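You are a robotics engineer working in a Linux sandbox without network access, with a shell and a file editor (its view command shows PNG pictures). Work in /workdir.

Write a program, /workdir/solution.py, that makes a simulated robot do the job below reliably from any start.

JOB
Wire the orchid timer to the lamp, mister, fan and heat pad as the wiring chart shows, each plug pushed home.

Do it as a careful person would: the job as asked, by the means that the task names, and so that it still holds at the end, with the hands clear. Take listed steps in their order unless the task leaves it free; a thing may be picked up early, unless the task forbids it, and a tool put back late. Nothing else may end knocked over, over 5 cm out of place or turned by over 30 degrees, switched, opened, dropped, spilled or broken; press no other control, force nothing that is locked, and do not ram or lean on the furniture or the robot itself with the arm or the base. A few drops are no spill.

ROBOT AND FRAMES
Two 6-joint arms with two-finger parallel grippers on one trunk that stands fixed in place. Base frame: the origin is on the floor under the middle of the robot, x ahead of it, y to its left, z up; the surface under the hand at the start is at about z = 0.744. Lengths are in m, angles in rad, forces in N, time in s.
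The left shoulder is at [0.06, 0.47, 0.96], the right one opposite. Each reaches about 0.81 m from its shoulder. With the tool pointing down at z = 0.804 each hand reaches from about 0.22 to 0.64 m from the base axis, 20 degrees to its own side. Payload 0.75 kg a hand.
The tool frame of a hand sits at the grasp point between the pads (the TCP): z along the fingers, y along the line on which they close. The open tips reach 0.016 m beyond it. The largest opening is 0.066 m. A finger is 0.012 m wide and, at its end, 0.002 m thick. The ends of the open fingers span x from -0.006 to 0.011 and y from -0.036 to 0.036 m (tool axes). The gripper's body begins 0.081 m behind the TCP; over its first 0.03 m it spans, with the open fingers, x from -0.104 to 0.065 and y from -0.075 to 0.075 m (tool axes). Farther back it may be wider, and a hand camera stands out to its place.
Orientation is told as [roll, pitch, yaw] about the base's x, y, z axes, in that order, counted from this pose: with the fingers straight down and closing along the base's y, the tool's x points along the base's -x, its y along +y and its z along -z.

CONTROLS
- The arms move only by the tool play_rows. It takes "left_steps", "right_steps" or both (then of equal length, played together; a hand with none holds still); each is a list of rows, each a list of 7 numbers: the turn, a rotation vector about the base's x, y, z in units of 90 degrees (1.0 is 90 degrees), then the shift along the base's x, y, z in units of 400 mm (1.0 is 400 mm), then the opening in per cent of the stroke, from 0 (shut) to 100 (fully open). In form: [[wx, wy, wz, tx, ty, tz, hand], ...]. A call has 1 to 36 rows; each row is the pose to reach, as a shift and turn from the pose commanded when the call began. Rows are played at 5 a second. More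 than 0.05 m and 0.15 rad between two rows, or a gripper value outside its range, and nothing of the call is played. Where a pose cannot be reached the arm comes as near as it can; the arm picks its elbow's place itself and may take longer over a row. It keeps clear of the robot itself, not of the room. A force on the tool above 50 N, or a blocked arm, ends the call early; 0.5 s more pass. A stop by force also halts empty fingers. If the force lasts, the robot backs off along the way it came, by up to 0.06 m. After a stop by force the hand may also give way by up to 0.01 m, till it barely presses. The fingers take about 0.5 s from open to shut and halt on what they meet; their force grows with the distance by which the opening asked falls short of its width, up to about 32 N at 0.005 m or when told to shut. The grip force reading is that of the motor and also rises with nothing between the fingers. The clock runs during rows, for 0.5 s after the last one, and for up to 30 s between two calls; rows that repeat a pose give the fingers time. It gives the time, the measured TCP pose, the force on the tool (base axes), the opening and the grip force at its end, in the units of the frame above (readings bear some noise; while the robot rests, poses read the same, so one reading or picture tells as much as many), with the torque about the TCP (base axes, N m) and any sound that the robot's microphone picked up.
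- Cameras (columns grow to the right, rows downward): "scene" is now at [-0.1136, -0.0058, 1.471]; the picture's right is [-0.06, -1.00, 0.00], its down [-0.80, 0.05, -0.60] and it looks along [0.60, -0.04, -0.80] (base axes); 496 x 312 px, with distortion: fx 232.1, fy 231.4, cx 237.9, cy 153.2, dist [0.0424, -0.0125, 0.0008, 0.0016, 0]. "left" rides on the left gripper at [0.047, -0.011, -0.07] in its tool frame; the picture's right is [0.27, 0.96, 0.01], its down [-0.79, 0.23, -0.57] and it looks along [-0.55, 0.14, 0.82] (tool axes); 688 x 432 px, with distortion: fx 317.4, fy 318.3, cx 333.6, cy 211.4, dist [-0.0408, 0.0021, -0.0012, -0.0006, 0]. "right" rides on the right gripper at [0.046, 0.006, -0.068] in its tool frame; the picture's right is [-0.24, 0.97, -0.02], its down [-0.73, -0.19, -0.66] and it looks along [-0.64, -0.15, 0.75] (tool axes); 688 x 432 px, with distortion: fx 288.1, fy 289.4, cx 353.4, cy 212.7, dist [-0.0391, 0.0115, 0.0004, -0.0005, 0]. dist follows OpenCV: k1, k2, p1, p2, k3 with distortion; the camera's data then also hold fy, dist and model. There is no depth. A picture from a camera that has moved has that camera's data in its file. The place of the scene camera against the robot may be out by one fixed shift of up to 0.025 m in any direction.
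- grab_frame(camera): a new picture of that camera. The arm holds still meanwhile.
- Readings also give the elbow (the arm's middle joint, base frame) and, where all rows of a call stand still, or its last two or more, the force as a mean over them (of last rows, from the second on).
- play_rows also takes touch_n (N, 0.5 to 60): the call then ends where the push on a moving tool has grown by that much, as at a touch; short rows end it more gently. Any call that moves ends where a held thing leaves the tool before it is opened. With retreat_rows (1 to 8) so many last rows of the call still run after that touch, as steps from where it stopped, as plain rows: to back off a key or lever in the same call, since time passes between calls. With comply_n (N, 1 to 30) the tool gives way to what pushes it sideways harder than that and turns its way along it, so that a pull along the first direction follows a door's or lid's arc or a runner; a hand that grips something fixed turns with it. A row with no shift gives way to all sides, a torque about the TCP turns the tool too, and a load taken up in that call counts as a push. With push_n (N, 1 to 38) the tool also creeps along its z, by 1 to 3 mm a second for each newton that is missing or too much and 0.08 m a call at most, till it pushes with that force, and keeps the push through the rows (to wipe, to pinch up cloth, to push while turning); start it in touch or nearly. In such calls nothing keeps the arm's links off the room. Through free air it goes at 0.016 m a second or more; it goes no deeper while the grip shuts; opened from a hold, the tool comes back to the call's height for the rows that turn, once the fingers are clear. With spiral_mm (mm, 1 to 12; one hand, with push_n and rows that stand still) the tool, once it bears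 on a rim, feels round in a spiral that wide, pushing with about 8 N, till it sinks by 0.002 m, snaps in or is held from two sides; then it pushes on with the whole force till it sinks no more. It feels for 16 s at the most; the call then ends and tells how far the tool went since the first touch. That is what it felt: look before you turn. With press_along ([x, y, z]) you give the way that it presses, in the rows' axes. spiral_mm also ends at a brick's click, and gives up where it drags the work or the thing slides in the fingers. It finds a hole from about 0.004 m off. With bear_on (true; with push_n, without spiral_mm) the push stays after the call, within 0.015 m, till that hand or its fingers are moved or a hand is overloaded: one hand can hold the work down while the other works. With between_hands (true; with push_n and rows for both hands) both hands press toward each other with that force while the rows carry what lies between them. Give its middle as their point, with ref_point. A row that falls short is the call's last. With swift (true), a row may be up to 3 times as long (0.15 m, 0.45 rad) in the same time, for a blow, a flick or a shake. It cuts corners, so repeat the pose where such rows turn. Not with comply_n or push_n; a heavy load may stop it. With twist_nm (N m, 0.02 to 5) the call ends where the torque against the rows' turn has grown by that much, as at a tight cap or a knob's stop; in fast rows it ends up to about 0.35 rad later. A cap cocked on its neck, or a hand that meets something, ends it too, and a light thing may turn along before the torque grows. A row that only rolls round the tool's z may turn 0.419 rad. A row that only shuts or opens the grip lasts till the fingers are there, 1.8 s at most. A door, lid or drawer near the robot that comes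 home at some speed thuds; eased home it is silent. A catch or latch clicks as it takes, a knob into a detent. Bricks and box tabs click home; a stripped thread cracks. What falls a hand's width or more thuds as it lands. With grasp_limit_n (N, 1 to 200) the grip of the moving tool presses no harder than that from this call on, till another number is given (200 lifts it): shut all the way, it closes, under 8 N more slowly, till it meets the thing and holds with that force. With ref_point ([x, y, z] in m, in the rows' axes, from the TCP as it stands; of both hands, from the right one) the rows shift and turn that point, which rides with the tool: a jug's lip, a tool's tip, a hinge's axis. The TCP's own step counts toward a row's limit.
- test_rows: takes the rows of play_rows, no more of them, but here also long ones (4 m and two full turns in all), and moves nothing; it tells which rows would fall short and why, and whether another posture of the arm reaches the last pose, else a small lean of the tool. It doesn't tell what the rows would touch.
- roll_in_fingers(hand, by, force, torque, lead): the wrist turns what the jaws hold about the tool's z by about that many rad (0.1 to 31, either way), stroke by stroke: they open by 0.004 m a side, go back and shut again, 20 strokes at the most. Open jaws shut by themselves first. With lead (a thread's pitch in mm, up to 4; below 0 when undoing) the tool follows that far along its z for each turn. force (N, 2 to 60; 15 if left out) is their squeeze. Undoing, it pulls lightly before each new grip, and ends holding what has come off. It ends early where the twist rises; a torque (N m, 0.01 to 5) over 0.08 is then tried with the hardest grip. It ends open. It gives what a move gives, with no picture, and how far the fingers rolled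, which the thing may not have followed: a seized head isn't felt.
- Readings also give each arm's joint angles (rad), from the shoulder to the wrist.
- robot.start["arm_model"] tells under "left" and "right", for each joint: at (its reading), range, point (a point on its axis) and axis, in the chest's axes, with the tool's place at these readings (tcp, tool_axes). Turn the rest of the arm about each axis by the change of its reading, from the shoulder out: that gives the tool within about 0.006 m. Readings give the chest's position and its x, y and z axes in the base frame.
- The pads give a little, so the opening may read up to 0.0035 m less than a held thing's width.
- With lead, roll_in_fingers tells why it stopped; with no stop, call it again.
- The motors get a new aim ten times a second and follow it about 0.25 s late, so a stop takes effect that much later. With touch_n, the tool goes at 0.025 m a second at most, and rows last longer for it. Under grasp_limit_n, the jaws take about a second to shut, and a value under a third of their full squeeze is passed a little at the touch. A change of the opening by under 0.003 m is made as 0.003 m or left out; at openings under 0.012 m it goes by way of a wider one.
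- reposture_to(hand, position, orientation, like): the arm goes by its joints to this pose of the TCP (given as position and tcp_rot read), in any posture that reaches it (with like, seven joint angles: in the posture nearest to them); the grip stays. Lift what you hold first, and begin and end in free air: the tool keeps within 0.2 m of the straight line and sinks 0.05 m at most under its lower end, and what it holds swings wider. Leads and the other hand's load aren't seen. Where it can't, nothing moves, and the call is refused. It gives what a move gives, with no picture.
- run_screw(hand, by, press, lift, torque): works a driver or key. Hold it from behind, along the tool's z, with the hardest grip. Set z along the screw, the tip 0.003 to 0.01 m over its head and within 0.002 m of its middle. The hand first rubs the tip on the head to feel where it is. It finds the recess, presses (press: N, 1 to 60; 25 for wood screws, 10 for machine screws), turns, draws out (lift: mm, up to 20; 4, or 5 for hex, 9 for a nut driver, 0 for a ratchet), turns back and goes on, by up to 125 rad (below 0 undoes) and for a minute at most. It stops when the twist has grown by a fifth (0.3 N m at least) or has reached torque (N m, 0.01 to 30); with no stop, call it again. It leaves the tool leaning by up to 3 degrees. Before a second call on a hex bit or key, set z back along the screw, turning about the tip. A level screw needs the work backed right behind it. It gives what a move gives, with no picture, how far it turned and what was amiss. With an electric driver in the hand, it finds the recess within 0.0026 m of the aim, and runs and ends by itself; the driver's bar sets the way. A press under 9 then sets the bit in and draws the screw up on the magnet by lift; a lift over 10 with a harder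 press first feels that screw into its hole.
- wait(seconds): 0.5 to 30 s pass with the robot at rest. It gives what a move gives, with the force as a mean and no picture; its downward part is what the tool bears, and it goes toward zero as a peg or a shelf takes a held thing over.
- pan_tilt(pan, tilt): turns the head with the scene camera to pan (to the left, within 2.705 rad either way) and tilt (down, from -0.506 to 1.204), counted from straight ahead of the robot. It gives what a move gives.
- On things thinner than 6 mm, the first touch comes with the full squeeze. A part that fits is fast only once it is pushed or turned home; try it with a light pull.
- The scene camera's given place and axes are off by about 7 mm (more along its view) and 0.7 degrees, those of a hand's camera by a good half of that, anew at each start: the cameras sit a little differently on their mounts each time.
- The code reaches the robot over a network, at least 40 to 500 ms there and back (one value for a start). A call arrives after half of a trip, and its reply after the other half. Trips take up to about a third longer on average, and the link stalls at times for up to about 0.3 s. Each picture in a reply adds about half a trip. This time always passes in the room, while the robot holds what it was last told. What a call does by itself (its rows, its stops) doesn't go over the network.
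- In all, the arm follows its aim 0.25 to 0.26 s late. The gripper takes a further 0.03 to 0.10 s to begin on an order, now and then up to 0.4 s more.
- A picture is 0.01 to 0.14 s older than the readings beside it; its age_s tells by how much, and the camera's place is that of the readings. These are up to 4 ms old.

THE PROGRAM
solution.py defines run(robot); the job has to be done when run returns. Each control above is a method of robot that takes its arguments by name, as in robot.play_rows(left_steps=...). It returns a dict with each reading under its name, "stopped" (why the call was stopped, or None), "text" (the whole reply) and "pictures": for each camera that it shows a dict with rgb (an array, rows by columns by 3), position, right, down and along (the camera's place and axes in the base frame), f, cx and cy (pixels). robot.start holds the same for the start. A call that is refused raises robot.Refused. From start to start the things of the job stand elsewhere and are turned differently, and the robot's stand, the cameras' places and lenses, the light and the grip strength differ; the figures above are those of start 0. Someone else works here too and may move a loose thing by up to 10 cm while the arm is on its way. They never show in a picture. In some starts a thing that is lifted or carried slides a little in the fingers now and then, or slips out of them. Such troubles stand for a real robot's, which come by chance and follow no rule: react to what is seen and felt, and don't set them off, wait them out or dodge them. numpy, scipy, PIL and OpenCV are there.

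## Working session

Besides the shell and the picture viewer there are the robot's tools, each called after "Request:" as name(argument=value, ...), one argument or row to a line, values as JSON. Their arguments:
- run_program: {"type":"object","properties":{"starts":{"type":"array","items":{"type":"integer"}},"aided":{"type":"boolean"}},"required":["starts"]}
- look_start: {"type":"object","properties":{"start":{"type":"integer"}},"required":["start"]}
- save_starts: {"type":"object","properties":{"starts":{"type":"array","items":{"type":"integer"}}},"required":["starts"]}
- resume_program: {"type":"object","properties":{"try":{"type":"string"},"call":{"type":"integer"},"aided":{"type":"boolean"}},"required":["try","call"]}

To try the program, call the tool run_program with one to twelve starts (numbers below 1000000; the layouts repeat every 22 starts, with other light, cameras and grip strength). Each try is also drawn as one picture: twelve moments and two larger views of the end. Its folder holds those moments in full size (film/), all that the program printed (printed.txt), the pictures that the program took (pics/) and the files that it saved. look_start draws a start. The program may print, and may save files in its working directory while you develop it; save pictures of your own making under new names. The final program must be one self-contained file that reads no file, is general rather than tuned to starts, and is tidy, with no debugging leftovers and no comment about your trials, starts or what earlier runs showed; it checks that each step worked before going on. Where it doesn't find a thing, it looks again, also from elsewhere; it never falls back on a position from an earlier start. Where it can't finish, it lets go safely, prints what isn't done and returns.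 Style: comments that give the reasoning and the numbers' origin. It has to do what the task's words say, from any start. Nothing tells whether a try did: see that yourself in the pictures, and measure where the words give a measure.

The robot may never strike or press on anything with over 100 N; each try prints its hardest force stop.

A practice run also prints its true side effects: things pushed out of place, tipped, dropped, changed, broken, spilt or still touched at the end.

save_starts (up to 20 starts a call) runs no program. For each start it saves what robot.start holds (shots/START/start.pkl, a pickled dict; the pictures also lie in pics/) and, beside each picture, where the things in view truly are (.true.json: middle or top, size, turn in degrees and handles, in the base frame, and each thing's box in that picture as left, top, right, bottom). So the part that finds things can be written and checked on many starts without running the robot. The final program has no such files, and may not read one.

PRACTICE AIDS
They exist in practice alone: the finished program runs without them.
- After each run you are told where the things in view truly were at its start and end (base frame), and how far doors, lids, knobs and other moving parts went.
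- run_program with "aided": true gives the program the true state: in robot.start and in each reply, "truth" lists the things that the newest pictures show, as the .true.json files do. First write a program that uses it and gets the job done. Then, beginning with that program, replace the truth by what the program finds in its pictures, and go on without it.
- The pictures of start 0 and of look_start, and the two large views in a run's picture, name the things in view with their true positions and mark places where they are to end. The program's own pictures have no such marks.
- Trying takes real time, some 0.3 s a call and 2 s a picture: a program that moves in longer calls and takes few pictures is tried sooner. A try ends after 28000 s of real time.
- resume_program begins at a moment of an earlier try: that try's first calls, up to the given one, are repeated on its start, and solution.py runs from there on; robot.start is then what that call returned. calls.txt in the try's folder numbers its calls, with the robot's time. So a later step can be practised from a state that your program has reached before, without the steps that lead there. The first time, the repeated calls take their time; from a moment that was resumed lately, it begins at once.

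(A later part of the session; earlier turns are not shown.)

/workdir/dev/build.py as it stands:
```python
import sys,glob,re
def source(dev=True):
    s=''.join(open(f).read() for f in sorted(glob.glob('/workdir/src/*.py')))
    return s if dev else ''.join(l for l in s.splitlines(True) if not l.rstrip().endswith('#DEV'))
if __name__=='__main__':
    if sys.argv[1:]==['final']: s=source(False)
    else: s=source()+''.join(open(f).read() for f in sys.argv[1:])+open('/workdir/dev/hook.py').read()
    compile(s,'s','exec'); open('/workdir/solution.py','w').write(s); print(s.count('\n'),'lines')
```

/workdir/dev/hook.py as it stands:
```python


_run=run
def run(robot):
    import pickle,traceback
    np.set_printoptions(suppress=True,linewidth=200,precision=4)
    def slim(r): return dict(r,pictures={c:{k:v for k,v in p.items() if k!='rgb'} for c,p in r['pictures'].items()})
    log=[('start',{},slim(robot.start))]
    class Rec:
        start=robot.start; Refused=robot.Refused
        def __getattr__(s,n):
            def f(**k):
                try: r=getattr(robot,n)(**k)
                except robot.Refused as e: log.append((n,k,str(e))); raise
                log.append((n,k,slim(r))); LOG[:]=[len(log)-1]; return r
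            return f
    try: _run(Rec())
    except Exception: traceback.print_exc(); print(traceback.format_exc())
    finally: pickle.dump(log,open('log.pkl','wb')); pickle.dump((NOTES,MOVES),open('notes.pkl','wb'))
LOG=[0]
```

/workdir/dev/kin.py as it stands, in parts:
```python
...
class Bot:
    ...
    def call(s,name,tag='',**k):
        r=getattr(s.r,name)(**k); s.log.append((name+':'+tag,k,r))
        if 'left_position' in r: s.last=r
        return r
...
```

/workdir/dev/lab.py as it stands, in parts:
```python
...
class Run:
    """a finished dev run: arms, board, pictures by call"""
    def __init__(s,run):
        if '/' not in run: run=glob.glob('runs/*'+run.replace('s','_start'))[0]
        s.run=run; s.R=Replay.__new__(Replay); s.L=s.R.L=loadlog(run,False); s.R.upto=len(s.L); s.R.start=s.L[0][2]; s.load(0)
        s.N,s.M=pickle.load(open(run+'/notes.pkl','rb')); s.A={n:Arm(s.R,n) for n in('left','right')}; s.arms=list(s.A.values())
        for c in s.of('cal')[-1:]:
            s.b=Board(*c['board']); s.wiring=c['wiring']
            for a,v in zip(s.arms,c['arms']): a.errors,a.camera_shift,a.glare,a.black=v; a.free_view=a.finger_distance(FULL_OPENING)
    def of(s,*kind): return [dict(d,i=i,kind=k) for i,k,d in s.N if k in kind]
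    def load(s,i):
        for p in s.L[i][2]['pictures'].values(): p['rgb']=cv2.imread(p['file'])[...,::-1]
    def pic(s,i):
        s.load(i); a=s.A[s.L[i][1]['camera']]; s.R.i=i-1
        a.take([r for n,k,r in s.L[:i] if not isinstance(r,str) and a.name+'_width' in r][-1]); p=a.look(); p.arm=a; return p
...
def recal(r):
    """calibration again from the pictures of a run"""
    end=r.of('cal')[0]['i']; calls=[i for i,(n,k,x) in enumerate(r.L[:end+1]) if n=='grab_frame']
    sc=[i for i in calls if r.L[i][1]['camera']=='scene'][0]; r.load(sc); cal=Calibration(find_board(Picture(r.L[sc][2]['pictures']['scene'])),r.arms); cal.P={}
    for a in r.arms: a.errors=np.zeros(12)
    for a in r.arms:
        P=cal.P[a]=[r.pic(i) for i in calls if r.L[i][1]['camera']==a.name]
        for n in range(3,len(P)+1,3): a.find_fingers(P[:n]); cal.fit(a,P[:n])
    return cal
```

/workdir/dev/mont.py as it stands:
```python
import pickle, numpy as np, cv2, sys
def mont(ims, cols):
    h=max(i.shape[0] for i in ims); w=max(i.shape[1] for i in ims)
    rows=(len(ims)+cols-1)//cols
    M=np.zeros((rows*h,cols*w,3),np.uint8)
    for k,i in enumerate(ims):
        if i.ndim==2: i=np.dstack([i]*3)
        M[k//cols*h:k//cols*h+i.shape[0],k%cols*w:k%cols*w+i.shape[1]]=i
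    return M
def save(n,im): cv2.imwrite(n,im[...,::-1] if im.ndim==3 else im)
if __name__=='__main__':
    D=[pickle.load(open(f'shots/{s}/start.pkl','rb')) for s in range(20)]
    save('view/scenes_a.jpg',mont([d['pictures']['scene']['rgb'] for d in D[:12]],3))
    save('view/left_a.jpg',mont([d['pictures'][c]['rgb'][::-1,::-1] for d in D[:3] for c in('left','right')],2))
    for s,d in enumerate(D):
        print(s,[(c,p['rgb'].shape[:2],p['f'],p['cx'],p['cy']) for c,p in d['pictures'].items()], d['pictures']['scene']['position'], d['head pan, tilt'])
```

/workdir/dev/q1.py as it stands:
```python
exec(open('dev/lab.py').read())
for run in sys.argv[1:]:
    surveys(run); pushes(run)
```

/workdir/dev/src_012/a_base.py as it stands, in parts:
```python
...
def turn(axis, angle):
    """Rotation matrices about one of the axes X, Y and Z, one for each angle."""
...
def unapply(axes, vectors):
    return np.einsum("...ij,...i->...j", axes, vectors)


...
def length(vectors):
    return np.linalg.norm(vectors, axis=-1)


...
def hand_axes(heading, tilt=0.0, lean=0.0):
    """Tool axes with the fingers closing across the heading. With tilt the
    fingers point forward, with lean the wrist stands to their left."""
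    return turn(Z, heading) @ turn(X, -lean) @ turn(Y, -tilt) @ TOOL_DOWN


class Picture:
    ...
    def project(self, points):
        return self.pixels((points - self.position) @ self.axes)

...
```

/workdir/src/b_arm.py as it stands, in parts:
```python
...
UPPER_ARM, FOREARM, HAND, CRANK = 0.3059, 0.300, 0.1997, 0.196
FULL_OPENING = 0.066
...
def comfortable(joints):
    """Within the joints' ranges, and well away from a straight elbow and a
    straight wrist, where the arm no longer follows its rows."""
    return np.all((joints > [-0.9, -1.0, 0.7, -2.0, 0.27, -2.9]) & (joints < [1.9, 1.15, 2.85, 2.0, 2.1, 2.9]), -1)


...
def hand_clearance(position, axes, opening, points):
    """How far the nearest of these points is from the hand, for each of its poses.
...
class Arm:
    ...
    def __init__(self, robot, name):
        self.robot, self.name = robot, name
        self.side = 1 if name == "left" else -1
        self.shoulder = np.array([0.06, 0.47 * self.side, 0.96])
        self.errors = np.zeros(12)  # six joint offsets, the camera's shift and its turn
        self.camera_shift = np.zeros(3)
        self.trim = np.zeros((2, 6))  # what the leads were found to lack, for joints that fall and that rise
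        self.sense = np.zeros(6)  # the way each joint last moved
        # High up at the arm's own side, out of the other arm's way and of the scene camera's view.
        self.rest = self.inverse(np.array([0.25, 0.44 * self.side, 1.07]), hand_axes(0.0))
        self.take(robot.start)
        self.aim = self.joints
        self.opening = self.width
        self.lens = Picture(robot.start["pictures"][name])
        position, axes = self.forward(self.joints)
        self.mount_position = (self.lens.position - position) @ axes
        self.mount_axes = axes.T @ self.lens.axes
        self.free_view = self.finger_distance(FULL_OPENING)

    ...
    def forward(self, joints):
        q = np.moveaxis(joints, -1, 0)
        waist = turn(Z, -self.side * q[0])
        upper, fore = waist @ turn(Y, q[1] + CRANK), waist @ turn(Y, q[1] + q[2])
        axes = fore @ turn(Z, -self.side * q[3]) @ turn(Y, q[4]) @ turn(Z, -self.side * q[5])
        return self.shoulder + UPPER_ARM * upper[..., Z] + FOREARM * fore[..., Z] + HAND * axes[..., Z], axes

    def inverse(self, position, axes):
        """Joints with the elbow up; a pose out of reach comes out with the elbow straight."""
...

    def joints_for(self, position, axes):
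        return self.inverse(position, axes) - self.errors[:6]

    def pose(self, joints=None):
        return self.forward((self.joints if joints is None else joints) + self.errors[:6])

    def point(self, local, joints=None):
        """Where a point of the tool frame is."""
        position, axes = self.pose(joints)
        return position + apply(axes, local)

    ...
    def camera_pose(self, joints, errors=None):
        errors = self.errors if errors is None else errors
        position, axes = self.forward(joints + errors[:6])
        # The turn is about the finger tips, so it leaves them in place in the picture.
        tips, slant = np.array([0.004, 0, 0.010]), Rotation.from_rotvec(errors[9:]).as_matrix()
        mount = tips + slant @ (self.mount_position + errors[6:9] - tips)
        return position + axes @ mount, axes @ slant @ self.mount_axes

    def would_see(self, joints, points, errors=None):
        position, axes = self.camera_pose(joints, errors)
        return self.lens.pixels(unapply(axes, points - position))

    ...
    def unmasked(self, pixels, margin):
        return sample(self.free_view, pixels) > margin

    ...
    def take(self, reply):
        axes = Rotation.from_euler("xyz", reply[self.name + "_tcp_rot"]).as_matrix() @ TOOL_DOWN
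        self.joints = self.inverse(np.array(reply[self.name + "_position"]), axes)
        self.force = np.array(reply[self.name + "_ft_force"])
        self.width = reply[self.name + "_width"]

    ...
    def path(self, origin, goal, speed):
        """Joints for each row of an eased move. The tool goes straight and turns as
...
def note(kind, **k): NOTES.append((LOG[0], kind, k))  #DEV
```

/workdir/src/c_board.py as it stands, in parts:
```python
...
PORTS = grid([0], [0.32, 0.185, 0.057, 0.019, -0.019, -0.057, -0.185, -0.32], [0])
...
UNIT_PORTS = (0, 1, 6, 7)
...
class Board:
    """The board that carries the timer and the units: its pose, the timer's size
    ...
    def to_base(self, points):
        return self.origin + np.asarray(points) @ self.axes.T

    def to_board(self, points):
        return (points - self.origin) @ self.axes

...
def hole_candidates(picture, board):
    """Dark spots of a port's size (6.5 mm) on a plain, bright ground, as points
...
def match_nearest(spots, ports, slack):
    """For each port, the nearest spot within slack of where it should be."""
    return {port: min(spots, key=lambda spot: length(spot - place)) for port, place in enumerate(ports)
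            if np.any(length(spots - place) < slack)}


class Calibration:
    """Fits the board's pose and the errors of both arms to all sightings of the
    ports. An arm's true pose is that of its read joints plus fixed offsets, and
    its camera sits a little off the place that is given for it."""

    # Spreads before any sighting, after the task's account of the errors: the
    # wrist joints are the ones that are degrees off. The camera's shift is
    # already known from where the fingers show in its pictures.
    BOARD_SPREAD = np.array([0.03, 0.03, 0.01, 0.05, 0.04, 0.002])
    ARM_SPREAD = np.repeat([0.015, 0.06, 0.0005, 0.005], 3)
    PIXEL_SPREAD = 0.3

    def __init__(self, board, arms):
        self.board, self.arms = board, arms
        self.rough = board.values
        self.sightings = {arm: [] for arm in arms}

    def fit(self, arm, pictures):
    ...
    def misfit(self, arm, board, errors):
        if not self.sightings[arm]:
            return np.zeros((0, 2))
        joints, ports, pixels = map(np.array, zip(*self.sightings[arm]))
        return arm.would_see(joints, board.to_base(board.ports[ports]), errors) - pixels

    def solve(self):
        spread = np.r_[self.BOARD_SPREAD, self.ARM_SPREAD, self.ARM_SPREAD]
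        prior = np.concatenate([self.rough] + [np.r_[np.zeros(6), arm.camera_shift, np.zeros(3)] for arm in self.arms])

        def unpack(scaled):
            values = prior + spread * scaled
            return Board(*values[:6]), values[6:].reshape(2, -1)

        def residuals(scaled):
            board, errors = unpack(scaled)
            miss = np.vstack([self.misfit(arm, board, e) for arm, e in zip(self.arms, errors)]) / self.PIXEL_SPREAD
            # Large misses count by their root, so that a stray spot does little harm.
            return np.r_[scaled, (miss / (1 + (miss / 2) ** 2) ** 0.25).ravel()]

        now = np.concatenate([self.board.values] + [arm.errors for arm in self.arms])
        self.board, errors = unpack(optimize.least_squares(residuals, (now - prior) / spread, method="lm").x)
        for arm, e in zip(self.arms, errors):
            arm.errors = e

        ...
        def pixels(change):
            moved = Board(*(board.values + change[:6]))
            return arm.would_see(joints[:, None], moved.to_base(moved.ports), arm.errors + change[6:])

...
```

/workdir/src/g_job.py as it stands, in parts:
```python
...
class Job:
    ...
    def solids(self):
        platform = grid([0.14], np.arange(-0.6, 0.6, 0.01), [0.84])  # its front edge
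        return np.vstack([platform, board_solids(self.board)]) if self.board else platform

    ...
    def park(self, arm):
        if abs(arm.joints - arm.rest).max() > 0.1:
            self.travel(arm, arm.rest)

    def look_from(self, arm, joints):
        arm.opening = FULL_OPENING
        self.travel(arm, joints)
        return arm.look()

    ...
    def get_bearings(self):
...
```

View /workdir/view/a.png

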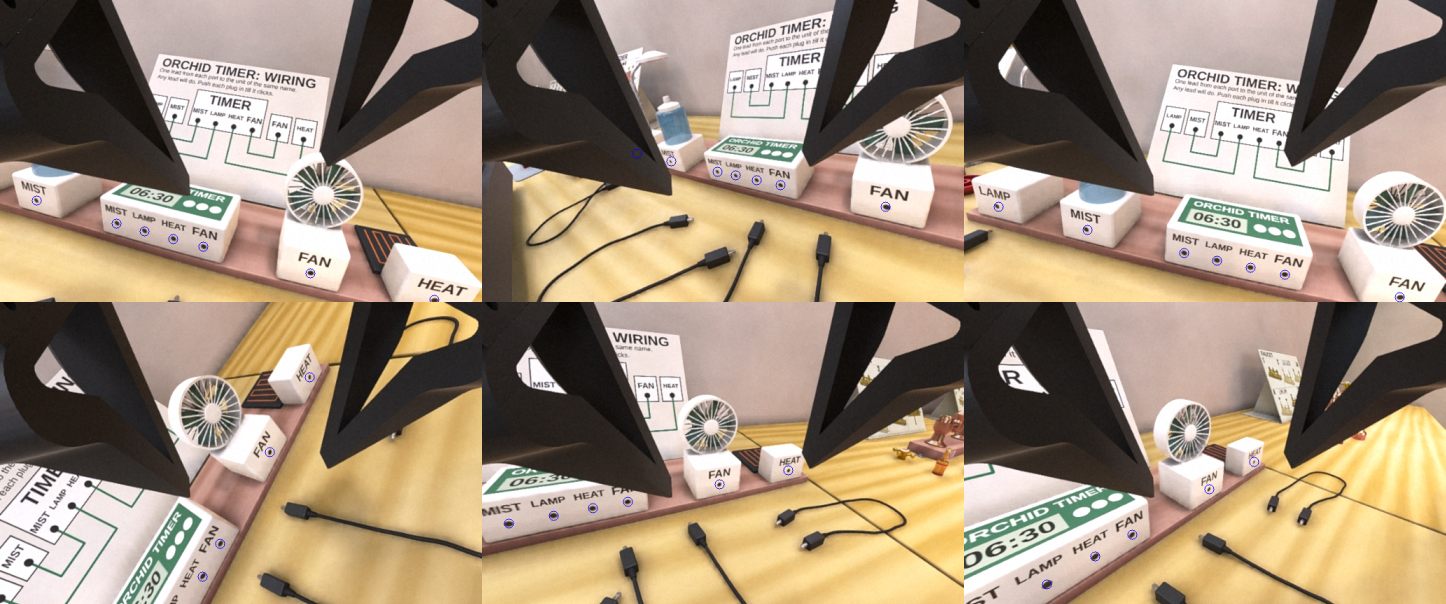

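```bash
cd /workdir && cat > dev/q4.py <<'E'
exec(open('dev/lab.py').read())
r=Run(sys.argv[1]); cal=recal(r); a=r.A[sys.argv[2]]
full=list(cal.sightings[a])
for p in cal.P[a]:
    i=p.call; x,y=r.L[i-1][2],r.L[i][2]
    cal.sightings[a]=[s for s in full if s[0] is not p.joints]; cal.solve(); m=cal.misfit(a,cal.board,a.errors)
    print(i,'age',y['pictures'][a.name]['age_s'],'dt %.2f'%(y['time']-x['time']),(np.array(y[a.name+'_joint angles'])-x[a.name+'_joint angles']).round(3),'rms %.2f'%m.std(),(a.errors*1e3).round(1))
E
python3 dev/q4.py 016s9 right
```

```text
Traceback (most recent call last):
  File "/workdir/dev/q4.py", line 7, in <module>
    print(i,'age',y['pictures'][a.name]['age_s'],'dt %.2f'%(y['time']-x['time']),(np.array(y[a.name+'_joint angles'])-x[a.name+'_joint angles']).round(3),'rms %.2f'%m.std(),(a.errors*1e3).round(1))
                                                            ~^^^^^^^^
KeyError: 'time'
```

```bash
cd /workdir && cat > dev/q4.py <<'E'
exec(open('dev/lab.py').read())
r=Run(sys.argv[1]); cal=recal(r); a=r.A[sys.argv[2]]
full=list(cal.sightings[a])
for p in cal.P[a]:
    i=p.call; x,y=r.L[i-1][2],r.L[i][2]
    cal.sightings[a]=[s for s in full if s[0] is not p.joints]; cal.solve(); m=cal.misfit(a,cal.board,a.errors); a.take(x)
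    print(i,'age',y['pictures'][a.name].get('age_s'),((p.joints-a.joints)*1e3).round(1),'rms %.2f'%m.std(),(a.errors*1e3).round(1))
cal.sightings[a]=full
Calibration.ARM_SPREAD=np.repeat([0.015, 0.06, 0.005, 0.02], 3); cal.solve(); print(cal.misfit(a,cal.board,a.errors).std(),(a.errors*1e3).round(1))
print(a.mount_position,a.lens.focal,a.lens.centre,a.lens.dist)
print([ (k,v) for k,v in y['pictures'][a.name].items() if k!='rgb'])
E
python3 dev/q4.py 016s9 right
```

```text
20 age 0.041 [ 0.1 -1.7  2.1 -0.8 -1.4  0.3] rms 0.47 [  49.9   10.2   -1.2 -113.2  -30.2  -10.6    3.5    1.1   -2.1   12.4   -0.1   -0.9]
22 age 0.018 [ 0.3 -0.9  1.5 -3.2 -2.   3.1] rms 0.45 [  50.5    8.2    2.5 -115.9  -32.3   -9.1    3.5    1.6   -1.8   11.6    0.7   -1. ]
24 age 0.035 [ 0.6 -0.1  0.2 -3.4  0.8  1.6] rms 0.30 [  50.2    4.     5.3 -114.1  -34.   -11.6    3.1    1.5   -1.4   13.1    0.9   -1. ]
26 age 0.031 [ 0.6 -0.3  0.7 -2.8 -0.1  1.3] rms 0.46 [  48.2   10.1    1.4 -112.7  -32.   -13.6    2.4    1.3   -2.9    9.6   -0.9   -1. ]
28 age 0.047 [ 1.1 -1.9  2.  -0.3  0.4  1.2] rms 0.52 [  49.    11.5   -2.2 -116.9  -33.3  -13.3    3.3    1.4   -2.2   10.7    0.6   -1. ]
30 age 0.022 [ 0.1 -2.1  4.1 -0.3 -2.2  1.9] rms 0.49 [  50.1   10.7   -0.1 -113.9  -32.7  -11.9    3.3    1.2   -1.6   11.6   -0.3   -0.9]
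0.4603106719303797 [  50.2    7.6    2.8 -114.7  -34.    -9.7    3.     2.5   -1.7   16.2    2.    -1.3]
[ 0.0494  0.0157 -0.0726] [309.1 309.8] [323.4 219.4] [-0.0568  0.0155  0.0011 -0.0001  0.    ]
[('position', array([0.3   , 0.0243, 0.9545])), ('right', array([ 0.7187,  0.6842, -0.1235])), ('down', array([ 0.4127, -0.2769,  0.8678])), ('along', array([ 0.5596, -0.6747, -0.4813])), ('f', 309.1), ('cx', 323.4), ('cy', 219.4), ('fy', 309.8), ('dist', array([-0.0568,  0.0155,  0.0011, -0.0001,  0.    ])), ('model', 'radial'), ('age_s', 0.022), ('file', 'runs/016_start9/pics/038_right.png')]
```

```bash
cd /workdir && cat > dev/q5.py <<'E'
exec(open('dev/lab.py').read())
names='q1 q2 q3 q4 q5 q6 cx cy cz rx ry rz roll3 bx by sx sy sz L1 L2 L3 f px py k1 g2 g3 g5 b1 b2 b3 b4 b5 b6'.split(); I={n:i for i,n in enumerate(names)}
def see(a,J,sense,P,e):
    pos,ax=a.forward(J); hand=length((pos-.12*ax[...,2]-a.shoulder)[:,:2]); elbow=UPPER_ARM*np.sin(J[:,1]+CRANK)
    q=(J+e[:6]+sense*e[I['b1']:I['b1']+6]).T.copy(); q[1]+=e[I['g2']]*(.6*hand+.4*elbow-.3)/.3; q[2]+=e[I['g3']]*(hand-elbow-.3)/.3; q[4]+=e[I['g5']]*length(ax[:,:2,2])
    s=a.side; waist=turn(X,e[I['bx']])@turn(Y,e[I['by']])@turn(Z,-s*q[0]); up=waist@turn(Y,q[1])@turn(Z,e[I['roll3']]); upper=up@turn(Y,CRANK); fore=up@turn(Y,q[2])
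    axes=fore@turn(Z,-s*q[3])@turn(Y,q[4])@turn(Z,-s*q[5]); pos=a.shoulder+e[15:18]+(UPPER_ARM+e[18])*upper[...,2]+(FOREARM+e[19])*fore[...,2]+(HAND+e[20])*axes[...,2]
    tips,slant=np.array([0.004,0,0.010]),Rotation.from_rotvec(e[9:12]).as_matrix(); mount=tips+slant@(a.mount_position+e[6:9]-tips)
    loc=unapply(axes@slant@a.mount_axes,P-pos-axes@mount); u=a.lens.pixels(loc)-a.lens.centre; r2=(loc[:,:2]**2).sum(1)/loc[:,2]**2
    return a.lens.centre+u*(1+e[I['f']]+e[I['k1']]*r2)[:,None]+300*e[22:24]
def fit(D,free,portfree=False):
    cal,data=D; sp=np.zeros(len(names)); sp[:12]=np.repeat([.03,.06,.0005,.005],3)
    for n in free: sp[I[n]]=.01
    on=np.flatnonzero(sp); n=len(on)
    def res(x):
        b=Board(*(cal.rough+x[:6]*cal.BOARD_SPREAD)); ports=b.ports.copy(); out=[]
        if portfree: ports[list(UNIT_PORTS)]+=x[6+2*n:].reshape(4,3)*.002
        for k,(a,J,S,port,px) in enumerate(data):
            e=np.zeros(len(names)); e[6:9]=a.camera_shift; e[on]+=sp[on]*x[6+k*n:6+(k+1)*n]; out.append((see(a,J,S,b.to_base(ports[port]),e)-px).ravel()/.2)
        return np.concatenate([x]+out)
    o=optimize.least_squares(res,np.zeros(6+2*n+12*portfree),method='lm'); return 2*o.cost,[(sp[on]*o.x[6+k*n:6+(k+1)*n]*1e3)[12:].round(1) for k in(0,1)]+[o.x[6+2*n:].round(1)*2]
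def get(run):
    r=Run(run); cal=recal(r); data=[]
    for a in r.arms:
        J,port,px=map(np.array,zip(*cal.sightings[a])); call={id(p.joints):p.call for p in cal.P[a]}
        S=np.array([[m for m in r.M if m[0]==a.name and m[7]<call[id(s[0])]][-1][3] for s in cal.sightings[a]]); data.append((a,J,S,port,px))
    return cal,data
if __name__=='__main__':
    DS=[get(x) for x in sys.argv[1:]]; print('n',[sum(2*len(d[1]) for d in D[1]) for D in DS])
    for free in [[],['roll3'],['bx','by'],['sx','sy','sz'],['L1','L2','L3'],['f'],['px','py'],['k1'],['g2','g3','g5'],names[-6:]]:
        o=[fit(D,free) for D in DS]; print(free,[round(x[0]) for x in o],*o[0][1])
    o=[fit(D,[],True) for D in DS]; print('ports',[round(x[0]) for x in o],*[x[1][2] for x in o],sep='\n')
E
python3 dev/q5.py 016s9 016s3 016s14 016s21 012s0 012s10
```

```text
n [132, 138, 128, 132, 128, 128]
[] [375, 265, 92, 60, 65, 146] [] [] []
['roll3'] [347, 261, 91, 56, 65, 142] [0.9] [5.9] []
['bx', 'by'] [136, 77, 81, 39, 56, 53] [-16.4   9.9] [  6.4 -10.9] []
['sx', 'sy', 'sz'] [102, 79, 77, 44, 59, 68] [ 5.1 -2.2 -1.7] [-2.7  3.   8.2] []
['L1', 'L2', 'L3'] [245, 217, 58, 43, 49, 122] [0.2 3.2 2.9] [-0.7 -0.8  0. ] []
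['f'] [363, 239, 92, 57, 58, 132] [2.6] [4.1] []
['px', 'py'] [324, 250, 86, 51, 60, 120] [-2.3 10.3] [ 0.9 -7.6] []
['k1'] [371, 260, 77, 58, 64, 141] [0.3] [1.4] []
['g2', 'g3', 'g5'] [200, 115, 70, 51, 54, 125] [ -6.8  -1.  -16.9] [  1.2  13.3 -11.1] []
['b1', 'b2', 'b3', 'b4', 'b5', 'b6'] [92, 82, 58, 40, 40, 56] [-0.9 -0.4  1.4  0.4  2.5  0.6] [-0.3  1.3  0.1 -0.7  0.6 -0.1] []
ports
[147, 112, 75, 41, 45, 110]
[-1.8  1.   2.2 -0.8  1.   1.   0.8 -1.  -1.   1.  -1.4 -1.4]
[ 0.8 -0.8 -1.6  0.8 -0.4 -1.2 -0.8  0.2  0.8 -2.2  0.2  2. ]
[ 0.6  0.  -0.6 -0.   0.  -0.2  0.  -0.2 -0.  -0.2 -0.6  0.4]
[ 0.  -0.2 -0.8  0.4 -0.  -0.6 -0.2  0.2  0.4 -1.   0.2  0.6]
[ 0.2  0.8 -0.2 -0.2  0.4  0.   0.6 -0.2 -0.4 -0.  -0.2 -0.6]
[-0.   0.   0.  -0.4 -0.   0.4  0.2  0.2 -0.6 -0.2  0.4 -0.2]
```

```bash
cd /workdir && cat > dev/t6.py <<'E'

def run(robot):
    job = Job(robot)
    job.get_bearings()
    b = job.board; rng = np.random.default_rng(1)
    for arm in job.arms:
        n = 0
        while n < 26:
            axes = hand_axes(b.heading + rng.uniform(-.8, .8), rng.uniform(-.1, .7), rng.uniform(-.6, .6))
            position = b.to_base([rng.uniform(-.25, -.04), arm.side * rng.uniform(-.1, .38), rng.uniform(.02, .06 if n % 2 else .2)])
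            joints = arm.joints_for(position, axes)
            sight = PORTS - b.to_board(arm.camera_pose(joints)[0])
            usable = arm.unmasked(arm.would_see(joints, b.to_base(b.ports)), 15) & (0.0065 * 300 * sight[..., X] / length(sight) ** 2 > 3)
            if comfortable(joints) and hand_clearance(position, axes, FULL_OPENING, job.solids()) > .025 and usable.sum() >= 2:
                n += 1
                note("extra", arm=arm.name, call=job.look_from(arm, joints).call)
        job.park(arm)
E
python3 dev/build.py dev/t6.py
```

```text
1618 lines
```

Request:
run_program(
  starts=[9,3,10],
  aided=true,
)

```text
start 9: the program ran to its end; ended at 267 s after 139 calls; force stops 0; side effects: none; picture: runs/017_start9/film.png
truly, at the start (base frame, m): black lead middle [0.257, 0.296, 0.741]; barrel plug middle [0.336, 0.311, 0.741], turned 77.0 degrees; barrel plug middle [0.383, 0.342, 0.743], turned 101.0 degrees; black lead middle [0.254, 0.087, 0.737]; barrel plug middle [0.358, 0.081, 0.741], turned 44.0 degrees; barrel plug middle [0.35, -0.014, 0.741], turned 59.0 degrees; black lead middle [0.304, -0.102, 0.737]; barrel plug middle [0.404, -0.03, 0.741], turned 107.0 degrees; barrel plug middle [0.427, -0.106, 0.741], turned 107.0 degrees; black lead middle [0.41, -0.357, 0.737]; barrel plug middle [0.38, -0.249, 0.741], turned -169.0 degrees; barrel plug middle [0.429, -0.236, 0.741], turned -158.0 degrees; perch middle [0.3, 0.477, 0.753], turned -82.0 degrees; wiring chart middle [0.722, 0.071, 0.861], turned -82.0 degrees; ant moat middle [0.45, 0.5, 0.743], turned 91.0 degrees; perch middle [0.292, 0.53, 0.753], turned -82.0 degrees
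truly, at the end (base frame, m): black lead middle [0.257, 0.296, 0.741]; barrel plug middle [0.336, 0.311, 0.741], turned 77.0 degrees; barrel plug middle [0.383, 0.342, 0.743], turned 101.0 degrees; black lead middle [0.254, 0.087, 0.737]; barrel plug middle [0.358, 0.081, 0.741], turned 44.0 degrees; barrel plug middle [0.35, -0.014, 0.741], turned 59.0 degrees; black lead middle [0.304, -0.102, 0.737]; barrel plug middle [0.404, -0.03, 0.741], turned 107.0 degrees; barrel plug middle [0.427, -0.106, 0.741], turned 107.0 degrees; black lead middle [0.41, -0.357, 0.737]; barrel plug middle [0.38, -0.249, 0.741], turned -169.0 degrees; barrel plug middle [0.429, -0.236, 0.741], turned -158.0 degrees; perch middle [0.3, 0.477, 0.753], turned -82.0 degrees; perch middle [0.292, 0.53, 0.753], turned -82.0 degrees; perch middle [0.285, 0.583, 0.753], turned -82.0 degrees; perch block middle [0.302, 0.559, 0.744], turned -82.0 degrees

start 3: the program ran to its end; ended at 271 s after 137 calls; force stops 0; side effects: none; picture: runs/017_start3/film.png
truly, at the start (base frame, m): black lead middle [0.35, 0.408, 0.74]; barrel plug middle [0.37, 0.556, 0.745], turned 162.0 degrees; barrel plug middle [0.447, 0.453, 0.745], turned 162.0 degrees; black lead middle [0.312, 0.197, 0.74]; barrel plug middle [0.399, 0.279, 0.745], turned 107.0 degrees; barrel plug middle [0.436, 0.203, 0.745], turned 135.0 degrees; black lead middle [0.304, 0.051, 0.74]; barrel plug middle [0.425, 0.076, 0.745], turned 93.0 degrees; barrel plug middle [0.415, 0.043, 0.745], turned 96.0 degrees; black lead middle [0.421, -0.155, 0.74]; barrel plug middle [0.54, -0.115, 0.745], turned 92.0 degrees; barrel plug middle [0.534, -0.218, 0.745], turned 71.0 degrees; perch middle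 [0.221, 0.531, 0.757], turned -102.0 degrees; ant moat middle [0.405, 0.572, 0.747], turned 111.0 degrees; perch middle [0.233, 0.584, 0.757], turned -102.0 degrees; perch block middle [0.252, 0.608, 0.748], turned -102.0 degrees
truly, at the end (base frame, m): black lead middle [0.35, 0.408, 0.74]; barrel plug middle [0.37, 0.556, 0.745], turned 162.0 degrees; barrel plug middle [0.447, 0.453, 0.745], turned 162.0 degrees; black lead middle [0.312, 0.197, 0.74]; barrel plug middle [0.399, 0.279, 0.745], turned 107.0 degrees; barrel plug middle [0.436, 0.203, 0.745], turned 135.0 degrees; black lead middle [0.304, 0.051, 0.74]; barrel plug middle [0.425, 0.076, 0.745], turned 93.0 degrees; barrel plug middle [0.415, 0.043, 0.745], turned 96.0 degrees; black lead middle [0.421, -0.155, 0.74]; barrel plug middle [0.54, -0.115, 0.745], turned 92.0 degrees; barrel plug middle [0.534, -0.218, 0.745], turned 71.0 degrees; perch middle [0.221, 0.531, 0.757], turned -102.0 degrees; perch middle [0.233, 0.584, 0.757], turned -102.0 degrees; perch block middle [0.252, 0.608, 0.748], turned -102.0 degrees; perch middle [0.245, 0.637, 0.757], turned -102.0 degrees

start 10: the program ran to its end; ended at 261 s after 138 calls; force stops 0; side effects: none; picture: runs/017_start10/film.png
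truly, at the start (base frame, m): black lead middle [0.333, 0.33, 0.743]; barrel plug middle [0.465, 0.325, 0.747], turned 70.0 degrees; barrel plug middle [0.391, 0.215, 0.747], turned 28.0 degrees; black lead middle [0.312, 0.073, 0.743]; barrel plug middle [0.374, 0.153, 0.747], turned 91.0 degrees; barrel plug middle [0.463, 0.056, 0.747], turned 98.0 degrees; black lead middle [0.302, -0.114, 0.743]; barrel plug middle [0.387, -0.043, 0.747], turned 94.0 degrees; barrel plug middle [0.417, -0.079, 0.747], turned 127.0 degrees; black lead middle [0.305, -0.236, 0.744]; barrel plug middle [0.398, -0.249, 0.747], turned 37.0 degrees; barrel plug middle [0.38, -0.363, 0.747], turned 40.0 degrees; perch middle [0.369, 0.485, 0.761], turned -141.0 degrees
truly, at the end (base frame, m): black lead middle [0.333, 0.33, 0.743]; barrel plug middle [0.465, 0.325, 0.747], turned 70.0 degrees; barrel plug middle [0.391, 0.215, 0.747], turned 28.0 degrees; black lead middle [0.312, 0.073, 0.743]; barrel plug middle [0.374, 0.153, 0.747], turned 91.0 degrees; barrel plug middle [0.463, 0.056, 0.747], turned 98.0 degrees; black lead middle [0.302, -0.114, 0.743]; barrel plug middle [0.387, -0.043, 0.747], turned 94.0 degrees; barrel plug middle [0.417, -0.079, 0.747], turned 127.0 degrees; black lead middle [0.305, -0.236, 0.744]; barrel plug middle [0.398, -0.249, 0.747], turned 37.0 degrees; barrel plug middle [0.38, -0.363, 0.747], turned 40.0 degrees; perch middle [0.369, 0.485, 0.761], turned -141.0 degrees; perch middle [0.414, 0.521, 0.761], turned -141.0 degrees; perch block middle [0.445, 0.528, 0.752], turned -141.0 degrees; perch middle [0.458, 0.558, 0.761], turned -141.0 degrees
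```

```bash
cd /workdir && cat > dev/q6.py <<'E'
__name__='x'; exec(open('dev/q5.py').read())
def get2(run):
    r=Run(run); cal,data=get(run); out=[]
    for (a,*D),a2 in zip(data,r.arms):
        rows=list(zip(*D))
        for d in r.of('extra'):
            if d['arm']!=a.name: continue
            p=r.pic(d['call']); s=[m for m in r.M if m[0]==a.name and m[7]<p.call][-1][3]
            for port,spot in match_nearest(hole_candidates(p,r.b),r.b.ports,.008).items():
                u=p.project(r.b.to_base(spot))
                if a.unmasked(u[None],12)[0]: rows.append((p.joints,s,port,u))
        out.append((a,*map(np.array,zip(*rows))))
    return cal,out,data
if not os.path.exists('dev/q6.pkl'):
    DS=[get2(x) for x in('017s9','017s3','017s10')]
    for D in DS:
        D[0].P=None
        for a in D[0].arms: a.robot=None
    import __main__; 
    for c in(Arm,Board,Calibration,Picture): c.__module__='__main__'
    pickle.dump(DS,open('dev/q6.pkl','wb'))
FULL=pickle.load(open('dev/q6.pkl','rb')); DS=[D[:2] for D in FULL]
if sys.argv[1:]:
    print('n',[sum(2*len(d[1]) for d in D[1]) for D in DS])
    for free in sys.argv[1:]:
        o=[fit(D,free.replace('P','').split(),'P' in free) for D in DS]; print(free,[round(x[0]) for x in o],*o[0][1],*o[1][1])
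E
python3 dev/q6.py "" "bx by" "sx sy sz" "L1 L2 L3" "g2 g3 g5" "b1 b2 b3 b4 b5 b6" P "sx sy sz bx by" "sx sy sz L1 L2 L3" "sx sy sz g2 g3 g5" "sx sy sz b1 b2 b3 b4 b5 b6" "sx sy sz f px py k1" "sx sy sz P" "sx sy sz roll3"
```

```text
n [494, 512, 494]
 [4754, 2849, 1475] [] [] [] [] [] []
bx by [1328, 494, 756] [-16.3  66.1] [-8.5 23.9] [] [  7.5 -20.7] [7.1 0.2] []
sx sy sz [1304, 795, 830] [ 5.3 -1.2 -2.8] [-3.   2.2  9.4] [] [-1.6  0.4  5.5] [ 2.1 -0.5 -6.3] []
L1 L2 L3 [4150, 2145, 1183] [-0.5  1.8  2.7] [ 0.3 -0.1  0.3] [] [-0.2 -0.7  0.1] [-2.5  1.2  1.9] []
g2 g3 g5 [3135, 2004, 1119] [-8.1  3.9 -0. ] [ 4.9 -5.4 -0.7] [] [ 3.1 -1.9 -0.3] [-7.8  4.6  1.6] []
b1 b2 b3 b4 b5 b6 [4451, 2580, 1193] [-0.1 -0.4 -0.2 -0.4  0.1  0.4] [-0.   0.2 -0.  -0.3 -0.1  0.7] [] [-0.4 -0.2 -0.1 -0.   0.1 -0.4] [ 0.  -0.1 -0.1 -0.1 -0.5  0.8] []
P [1793, 755, 1051] [] [] [-2.2  0.   2.2 -1.   0.2  1.2  1.4 -0.4 -1.6  1.6 -0.2 -2.6] [] [] [ 0.8  0.4 -2.   0.8  0.2 -1.2 -0.6  0.   1.2 -2.  -0.2  2.2]
sx sy sz bx by [969, 468, 580] [ 0.4  0.7  5.6 -1.8 -1.2] [-6.2 -5.2 -3.4  2.8  6.5] [] [ 1.8 -0.1 -1.9  0.9  3.7] [ 7.1  2.9  2.4 -1.  -3. ] []
sx sy sz L1 L2 L3 [1148, 688, 689] [ 5.4 -0.8 -2.9  0.1  0.4  1.9] [-3.1  1.8  9.8 -0.1  1.   1.1] [] [-1.6  0.3  5.3 -0.3 -0.1  0.4] [ 2.1 -0.3 -5.9 -1.2 -0.1  0.8] []
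sx sy sz g2 g3 g5 [1276, 761, 731] [ 5.3 -1.1 -3.  -0.1 -0.7 -0. ] [-3.   2.1  9.7 -1.4 -0.2 -0.8] [] [-1.6  0.5  6.  -1.   1.3 -0.5] [ 2.1 -0.6 -6.6  0.7 -2.1  1. ] []
sx sy sz b1 b2 b3 b4 b5 b6 [1221, 700, 677] [ 5.3 -1.2 -2.8 -0.1 -0.   0.  -0.2  0.1 -0.1] [-3.   2.2  9.5 -0.2 -0.1 -0.1 -0.2 -0.2 -0.2] [] [-1.6  0.4  5.7 -0.  -0.3 -0.2 -0.   0.1 -0.1] [ 2.  -0.5 -6.6 -0.1 -0.  -0.1  0.6 -0.1 -0.1] []
sx sy sz f px py k1 [1098, 662, 665] [ 5.3 -1.  -2.6 -1.1 -1.3 -1.7 -0.2] [-3.   2.   9.1  4.9 -3.3  2.5  1.4] [] [-1.6  0.3  5.6 -0.7 -1.   0.3 -0.3] [ 2.1 -0.3 -6.2 -3.6 -3.1 -4.2 -0.2] []
sx sy sz P [1020, 569, 609] [ 5.3 -1.5 -0.9] [-3.   2.4  7.2] [-1.  -0.2  1.  -0.6 -0.   0.4  0.4  0.2 -0.6  0.   0.4 -1.2] [-1.7  0.8  3.1] [ 2.1 -0.8 -3.2] [ 0.4  0.4 -1.   0.4  0.2 -0.6 -0.4 -0.2  0.6 -1.4 -0.2  1.2]
sx sy sz roll3 [1242, 722, 788] [ 0.9  5.4 -1.1 -2.8] [-2.  -3.1  2.1  9.3] [] [ 0.6 -1.8  0.6  5.5] [ 1.8  2.3 -0.7 -6.3] []
```

```bash
cd /workdir && python3 - <<'E'
import re
s=open('dev/q5.py').read()
s=s.replace("b5 b6'.split()","b5 b6 p1 p2 p3 p4 p5 h1 h2 h3 h4 h5 h6 wx wy'.split()").replace("names[-6:]","names[28:34]")
s=s.replace("    tips,slant=","    pos=pos+a.forward(J+np.r_[e[34:39],0])[0]-a.forward(J)[0]+fore[...,0]*e[45]+fore[...,1]*e[46]\n    tips,slant=")
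s=s.replace("q=(J+e[:6]+","q=(J+e[:6]+(J-[.8,.3,1.6,0,1,.8])*e[39:45]+")
s=s.replace("return np.concatenate([x]+out)","m=np.concatenate(out); fit.m=m; return np.r_[x,m/(1+(m/2.5)**2)**.25]")
open('dev/q5.py','w').write(s)
E
B="sx sy sz bx by"; python3 dev/q6.py "sx sy sz" "p1 p2 p3 p4 p5" "h1 h2 h3 h4 h5 h6" "$B" "$B p1 p2 p3 p4 p5" "$B h1 h2 h3 h4 h5 h6" "$B L1 L2 L3 wx wy" "$B roll3" "$B f px py k1" "$B g2 g3 g5" "$B P" "$B b1 b2 b3 b4 b5 b6"| sed 's/  */ /g'
```

```text
n [494, 512, 494]
sx sy sz [791, 584, 636] [ 5.3 -1.3 -2.7] [-3. 2.3 9.2] [] [-1.6 0.3 5.5] [ 2. -0.4 -6.1] []
p1 p2 p3 p4 p5 [1865, 1145, 927] [-1.4 4.8 -5.2 0.8 -1.2] [ 7.3 -9.5 4.9 7.3 1. ] [] [ 4. -7.2 4.6 0.8 0.3] [ -4.1 36.7 -27.1 -11. -3.8] []
h1 h2 h3 h4 h5 h6 [1573, 993, 636] [-2.7 -4.5 0.9 -1.3 0.6 -0. ] [ 1. 6.2 1.9 0.3 3.2 -0.4] [] [0.4 1.2 0.3 0.3 1.9 0.1] [-3.4 -5.2 -0.2 -0. -2.6 -0.3] []
sx sy sz bx by [665, 388, 475] [ 0.5 0.5 5.5 -1.8 -1.3] [-5.8 -4.7 -3.4 2.8 6.5] [] [ 2. -0.3 -1.9 0.9 3.6] [ 7. 3. 2.4 -1. -3. ] []
sx sy sz bx by p1 p2 p3 p4 p5 [610, 317, 388] [ 1.1 -1.1 -1.7 -2.1 -1.2 -1.2 0.8 -3.2 1.5 1.3] [ -7.5 -6.9 3.9 2.5 5.6 1.2 -27.3 30.2 0.3 -1.2] [] [ 2.2 -1. 8. 1.4 2.9 2.8 -19.1 17.5 0.7 0.3] [ 6.7 4.2 -7.8 -0.5 -2.1 -2.5 15.5 -17. 0.5 1.9] []
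sx sy sz bx by h1 h2 h3 h4 h5 h6 [583, 323, 369] [ 2.2 1. 5.7 -1.9 -1.3 -0.2 0.8 1.1 0.2 1.8 -0.1] [-9.6 -3.6 -3.5 2.8 6.1 -2.8 -0.3 0. 0.7 0. -0.1] [] [ 2.6 -0.3 -1.8 1.1 3.2 -0.7 -0.6 0.2 0. 1.3 -0.3] [ 7.1 2.7 2.3 -1.2 -2.5 -0.6 -1. 0.3 -0.1 0.1 -0.4] []
sx sy sz bx by L1 L2 L3 wx wy [530, 303, 413] [ 1.2 0.7 5.5 -1.5 -1.3 0.4 0.4 1.9 -0.6 -0.8] [-8.7 -5.3 -3.3 2.5 6.1 -0.7 0.2 1.4 0.7 1. ] [] [ 2.5 -0.4 -1.7 0.9 3.2 -0. 0.1 0.6 -0.7 -0.6] [ 6.8 2.6 2.2 -1. -2.7 -0.7 0.1 0.6 -0.5 -0.6] []
sx sy sz bx by roll3 [662, 382, 467] [ 0.8 0.5 0.5 5.5 -1.7 -1.3] [-0.3 -5.7 -4.7 -3.3 2.7 6.5] [] [ 0.4 1.9 -0.3 -1.9 1. 3.7] [ 0.6 6.6 3.1 2.5 -1. -3.1] []
sx sy sz bx by f px py k1 [591, 352, 372] [ 1.6 1.5 5.6 -1.7 -0.9 -1.1 -1.2 -2.2 -0. ] [-5.2 -5.8 -3.4 2.6 5.9 3.2 -2.7 -0.8 0.7] [] [ 2.1 -0.1 -1.9 0.7 3.6 -0.8 -0.9 -0.2 -0.4] [ 6.9 3.2 2.4 -0.8 -2.8 -1.5 -2.3 0.2 0.3] []
sx sy sz bx by g2 g3 g5 [641, 365, 470] [ 0.5 0.9 5.5 -1.9 -0.8 -0.1 -0.5 -0.4] [-7.6 -3.8 -3.3 2.9 5.6 2.2 -2.2 -0. ] [] [ 1.2 -0.6 -1.8 1.1 3.7 -0.8 1. -0.5] [ 7.5 2.7 2.3 -1.2 -2.5 -1.8 1. 0.8] []
sx sy sz bx by P [643, 361, 411] [ 0.8 -0.3 5.5 -1.8 -1.5] [-5. -3.6 -3.3 2.8 6.7] [-0.2 -0. 0.2 -0.2 0. 0. 0. -0. -0.2 -0.4 0. -0.2] [ 3.4 -0.4 -1.9 0.9 3.5] [ 7.3 3.4 2.4 -1. -3. ] [-0.6 0.4 -0. -0. 0.2 -0. 0. -0. -0.2 -0.4 -0.2 -0.2]
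sx sy sz bx by b1 b2 b3 b4 b5 b6 [587, 343, 425] [ 1.4 0.7 5.5 -1.9 -1.3 -0.1 -0. 0.1 -0.2 0.1 -0.1] [-6.7 -4.3 -3.3 2.9 6.5 -0.3 -0.1 -0.1 -0.3 0. 0.2] [] [ 2.4 -0.2 -1.9 1. 3.5 -0.1 -0.3 -0.2 -0. 0. -0.1] [ 7.1 2.8 2.4 -1. -2.9 0. -0. -0.1 0.1 -0.2 0.1] []
```

```bash
cd /workdir && cat > dev/ed.py <<'E'
def rep(f,*pairs):
    f='/workdir/'+(f if '/' in f else 'src/'+f+'.py'); s=open(f).read()
    for a,b in zip(pairs[::2],pairs[1::2]):
        assert s.count(a)==1,(f,a,s.count(a)); s=s.replace(a,b)
    open(f,'w').write(s)
E
python3 - <<'E'
exec(open('dev/ed.py').read())
rep('b_arm','''        self.errors = np.zeros(12)  # six joint offsets, the camera's shift and its turn
''','''        self.errors = np.zeros(18)  # six joint offsets, the camera's shift and turn, and the shoulder's
''','''    def joints_for(self, position, axes):
        return self.inverse(position, axes) - self.errors[:6]

    def pose(self, joints=None):
        return self.forward((self.joints if joints is None else joints) + self.errors[:6])
''','''    def joints_for(self, position, axes):
        slant = Rotation.from_rotvec(self.errors[15:]).as_matrix()
        return self.inverse(self.shoulder + (position - self.shoulder - self.errors[12:15]) @ slant, slant.T @ axes) - self.errors[:6]

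    def pose(self, joints=None, errors=None):
        errors = self.errors if errors is None else errors
        position, axes = self.forward((self.joints if joints is None else joints) + errors[:6])
        slant = Rotation.from_rotvec(errors[15:]).as_matrix()
        return self.shoulder + errors[12:15] + (position - self.shoulder) @ slant.T, slant @ axes
''','''        position, axes = self.forward(joints + errors[:6])
''','''        position, axes = self.pose(joints, errors)
''','errors[9:])','errors[9:12])')
rep('c_board','''    ARM_SPREAD = np.repeat([0.015, 0.06, 0.0005, 0.005], 3)''','''    ARM_SPREAD = np.r_[0.03, 0.01, 0.01, np.repeat([0.06, 0.0005, 0.005, 0.004, 0.004], 3)]''',
'arm.camera_shift, np.zeros(3)]','arm.camera_shift, np.zeros(9)]',
'''plus fixed offsets, and
    its camera sits a little off the place that is given for it."""''','''plus fixed offsets, and
    its shoulder and its camera sit a little off the places that are given for them."""''')
rep('dev/lab.py','a.errors,a.camera_shift,a.glare,a.black=v;','a.errors,a.camera_shift,a.glare,a.black=v; a.errors=np.r_[a.errors,np.zeros(6)][:18];','a.errors=np.zeros(12)','a.errors=np.zeros(18)')
E
cat > dev/q7.py <<'E'
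exec(open('dev/lab.py').read())
for run in ('017s9','017s3','017s10'):
    r=Run(run); cal=recal(r); b=cal.board; ex={a:[] for a in r.arms}
    for d in r.of('extra'):
        p=r.pic(d['call']); a=p.arm
        ex[a].append([(p.joints,port,u) for port,spot in match_nearest(hole_candidates(p,b),b.ports,.006).items() for u in [p.project(b.to_base(spot))] if a.unmasked(u[None],12)[0]])
    base={a:list(cal.sightings[a]) for a in r.arms}
    def state():
        return cal.board,[a.errors for a in r.arms]
    S=[]
    for n in (0,3,6,26):
        for a in r.arms: cal.sightings[a]=base[a]+sum(ex[a][:n],[])
        cal.solve(); S.append(state())
    B,E=S[-1]
    for k,a in enumerate(r.arms):
        print(run,a.name,(E[k]*1e3).round(1),(a.camera_shift*1e3).round(1))
        pts=np.vstack([B.ports[[0,1,2,4] if a.side>0 else [7,6,5,3]],[[-.2,.3*a.side,-.03],[-.2,0,-.03]]])
        J=a.joints_for(B.to_base(pts),hand_axes(B.heading,.4))
        for b,e in S[:-1]: print('   ',*((b.to_board(a.pose(J,e[k])[0])-pts)*1e3).round(1))
E
python3 dev/q7.py | sed 's/  */ /g'
```

```text
017s9 left [ -5.3 -6.3 2. 0.1 26.7 -24. 5.1 -0.9 -3.5 -2.4 -0.8 0.1 1.2 -2.2 -3.5 0.1 1.1 0.1] [ 6.1 -1.2 -5.4]
 [-0.4 0. -0.2] [-0.3 0.2 -0.2] [-0.1 0.2 -0.2] [-0.1 0.3 -0.3] [-0.2 0.2 0.3] [ 0.1 0.3 -0. ]
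 [-0.4 0. 0. ] [-0.2 0.1 -0. ] [-0.1 0.2 -0.2] [-0. 0.2 -0.2] [-0.1 0.2 0.4] [ 0.1 0.2 -0. ]
 [-0.3 -0. -0.1] [-0.2 0.1 -0. ] [-0.1 0.1 0. ] [-0.1 0.1 0. ] [-0.1 0.2 0.3] [0.1 0.2 0.2]
017s9 right [ 42.8 14.4 4.1 -111.8 -36.9 -12.9 3. -0.4 -0.6 2.4 1.7 -0.3 -0.8 2.3 4.7 -6. -3.2 0.8] [ 3.9 -0.8 -2. ]
 [ 0.1 0.5 -0.9] [ 0.2 0.4 -0.4] [ 0.2 0.3 -0. ] [0.1 0.3 0.1] [ 0.9 0.5 -0.1] [0.5 0.2 0.5]
 [-0. 0.5 -0.8] [ 0.1 0.3 -0.4] [ 0.2 0.2 -0.1] [0.2 0.2 0.1] [0.6 0.5 0.1] [0.5 0.1 0.5]
 [-0.3 0.5 -0.9] [-0.1 0.3 -0.5] [ 0.1 0.1 -0.3] [ 0.2 0. -0.2] [-0.3 0.4 0.2] [ 0.4 -0. 0.5]
017s3 left [ 8.6 4.4 3.5 -52. 20.4 -14.4 0.9 4.5 -2. 2.6 3.3 0.1 -0.5 0.9 3.2 2.1 -0.7 -0.2] [ 1.6 4.6 -2.7]
 [1. 0.3 0. ] [ 0.5 0.3 -0.1] [ 0.1 0.2 -0.2] [-0.2 0.2 -0.2] [ 0.8 0.9 -0.2] [-0.2 0.8 -0.3]
 [ 0. -0. -0.1] [-0.1 -0. 0. ] [-0.1 0. 0.1] [-0.1 0. 0.2] [-0.2 0.3 0. ] [-0.1 0.2 0.2]
 [ 0.1 -0.1 0.1] [ 0. -0. 0.1] [-0. -0. 0.1] [-0.1 -0. 0.1] [0.1 0.2 0.2] [-0. 0.2 0.1]
017s3 right [-15.3 -6.5 -5.3 74.9 0.2 30.9 0.4 6.3 -0.3 0.3 -1.6 0.2 0.5 -0.9 -3. 6.8 3.4 -0.3] [ 1. 6.3 -0.9]
 [-0.5 0.1 0.9] [-17. -10.5 0.6] [-72. -62.2 0.3] [-104.7 -106.3 0.1] [-0.6 0.1 1. ] [-5. -7.7 0.7]
 [-0.5 0.2 0.6] [-17. -10.4 0.5] [-71.9 -62.1 0.3] [-104.7 -106.2 0.2] [-0.7 0.1 0.7] [-5. -7.5 0.8]
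 [-0.2 -0. 0.4] [-16.9 -10.6 0.3] [-71.9 -62.3 0.1] [-104.7 -106.4 0. ] [-0.4 -0.1 0.5] [-5. -7.8 0.7]
017s10 left [ 5.9 -4.2 -2.5 -31.4 6.1 2.5 4.6 1.8 -2.2 -6.8 2.5 0.1 -0.1 1.5 -2.7 -0.2 1.7 -0.1] [ 5.2 2. -3.4]
 [ 0.3 0.1 -0.4] [ 0.3 0.1 -0.4] [ 0.3 -0. -0.3] [-22. 22.6 -0.4] [ 0.4 0.1 -0.8] [ 0.2 -0.1 -0.5]
 [-0.1 -0.1 -0.6] [-0. -0. -0.4] [ 0.1 0. -0.3] [-22.2 22.7 -0.3] [-0.3 -0.1 -0.2] [0.1 0.1 0. ]
 [ 0.1 -0.1 -0.6] [ 0. -0.1 -0.4] [-0. -0. -0.2] [-22.4 22.6 -0.2] [-0. -0. -0.3] [-0. 0.1 0. ]
017s10 right [ -9.9 6.6 6.2 53.5 -36.1 22.5 -3.1 1.5 4.4 -0.8 0.6 0.2 0.4 -1.5 2.7 7.1 -2.4 -0.2] [-2.2 1.7 3.7]
 [-0.4 -0.1 0.1] [-0.4 0. 0.3] [-0.3 0.1 0.4] [-0.3 0.1 0.6] [-0.4 0.4 -0.2] [-0.4 0.4 0.3]
 [-0.6 -0. 0.4] [-0.4 -0. 0.4] [-0.2 -0. 0.3] [-0.1 0. 0.3] [-0.5 0.1 0.5] [-0.1 0.2 0.3]
 [ 0.1 -0. 0.2] [ 0.1 -0. 0.2] [0. 0. 0.2] [0. 0.1 0.2] [ 0.1 -0.1 0.1] [ 0. -0. 0.1]
```

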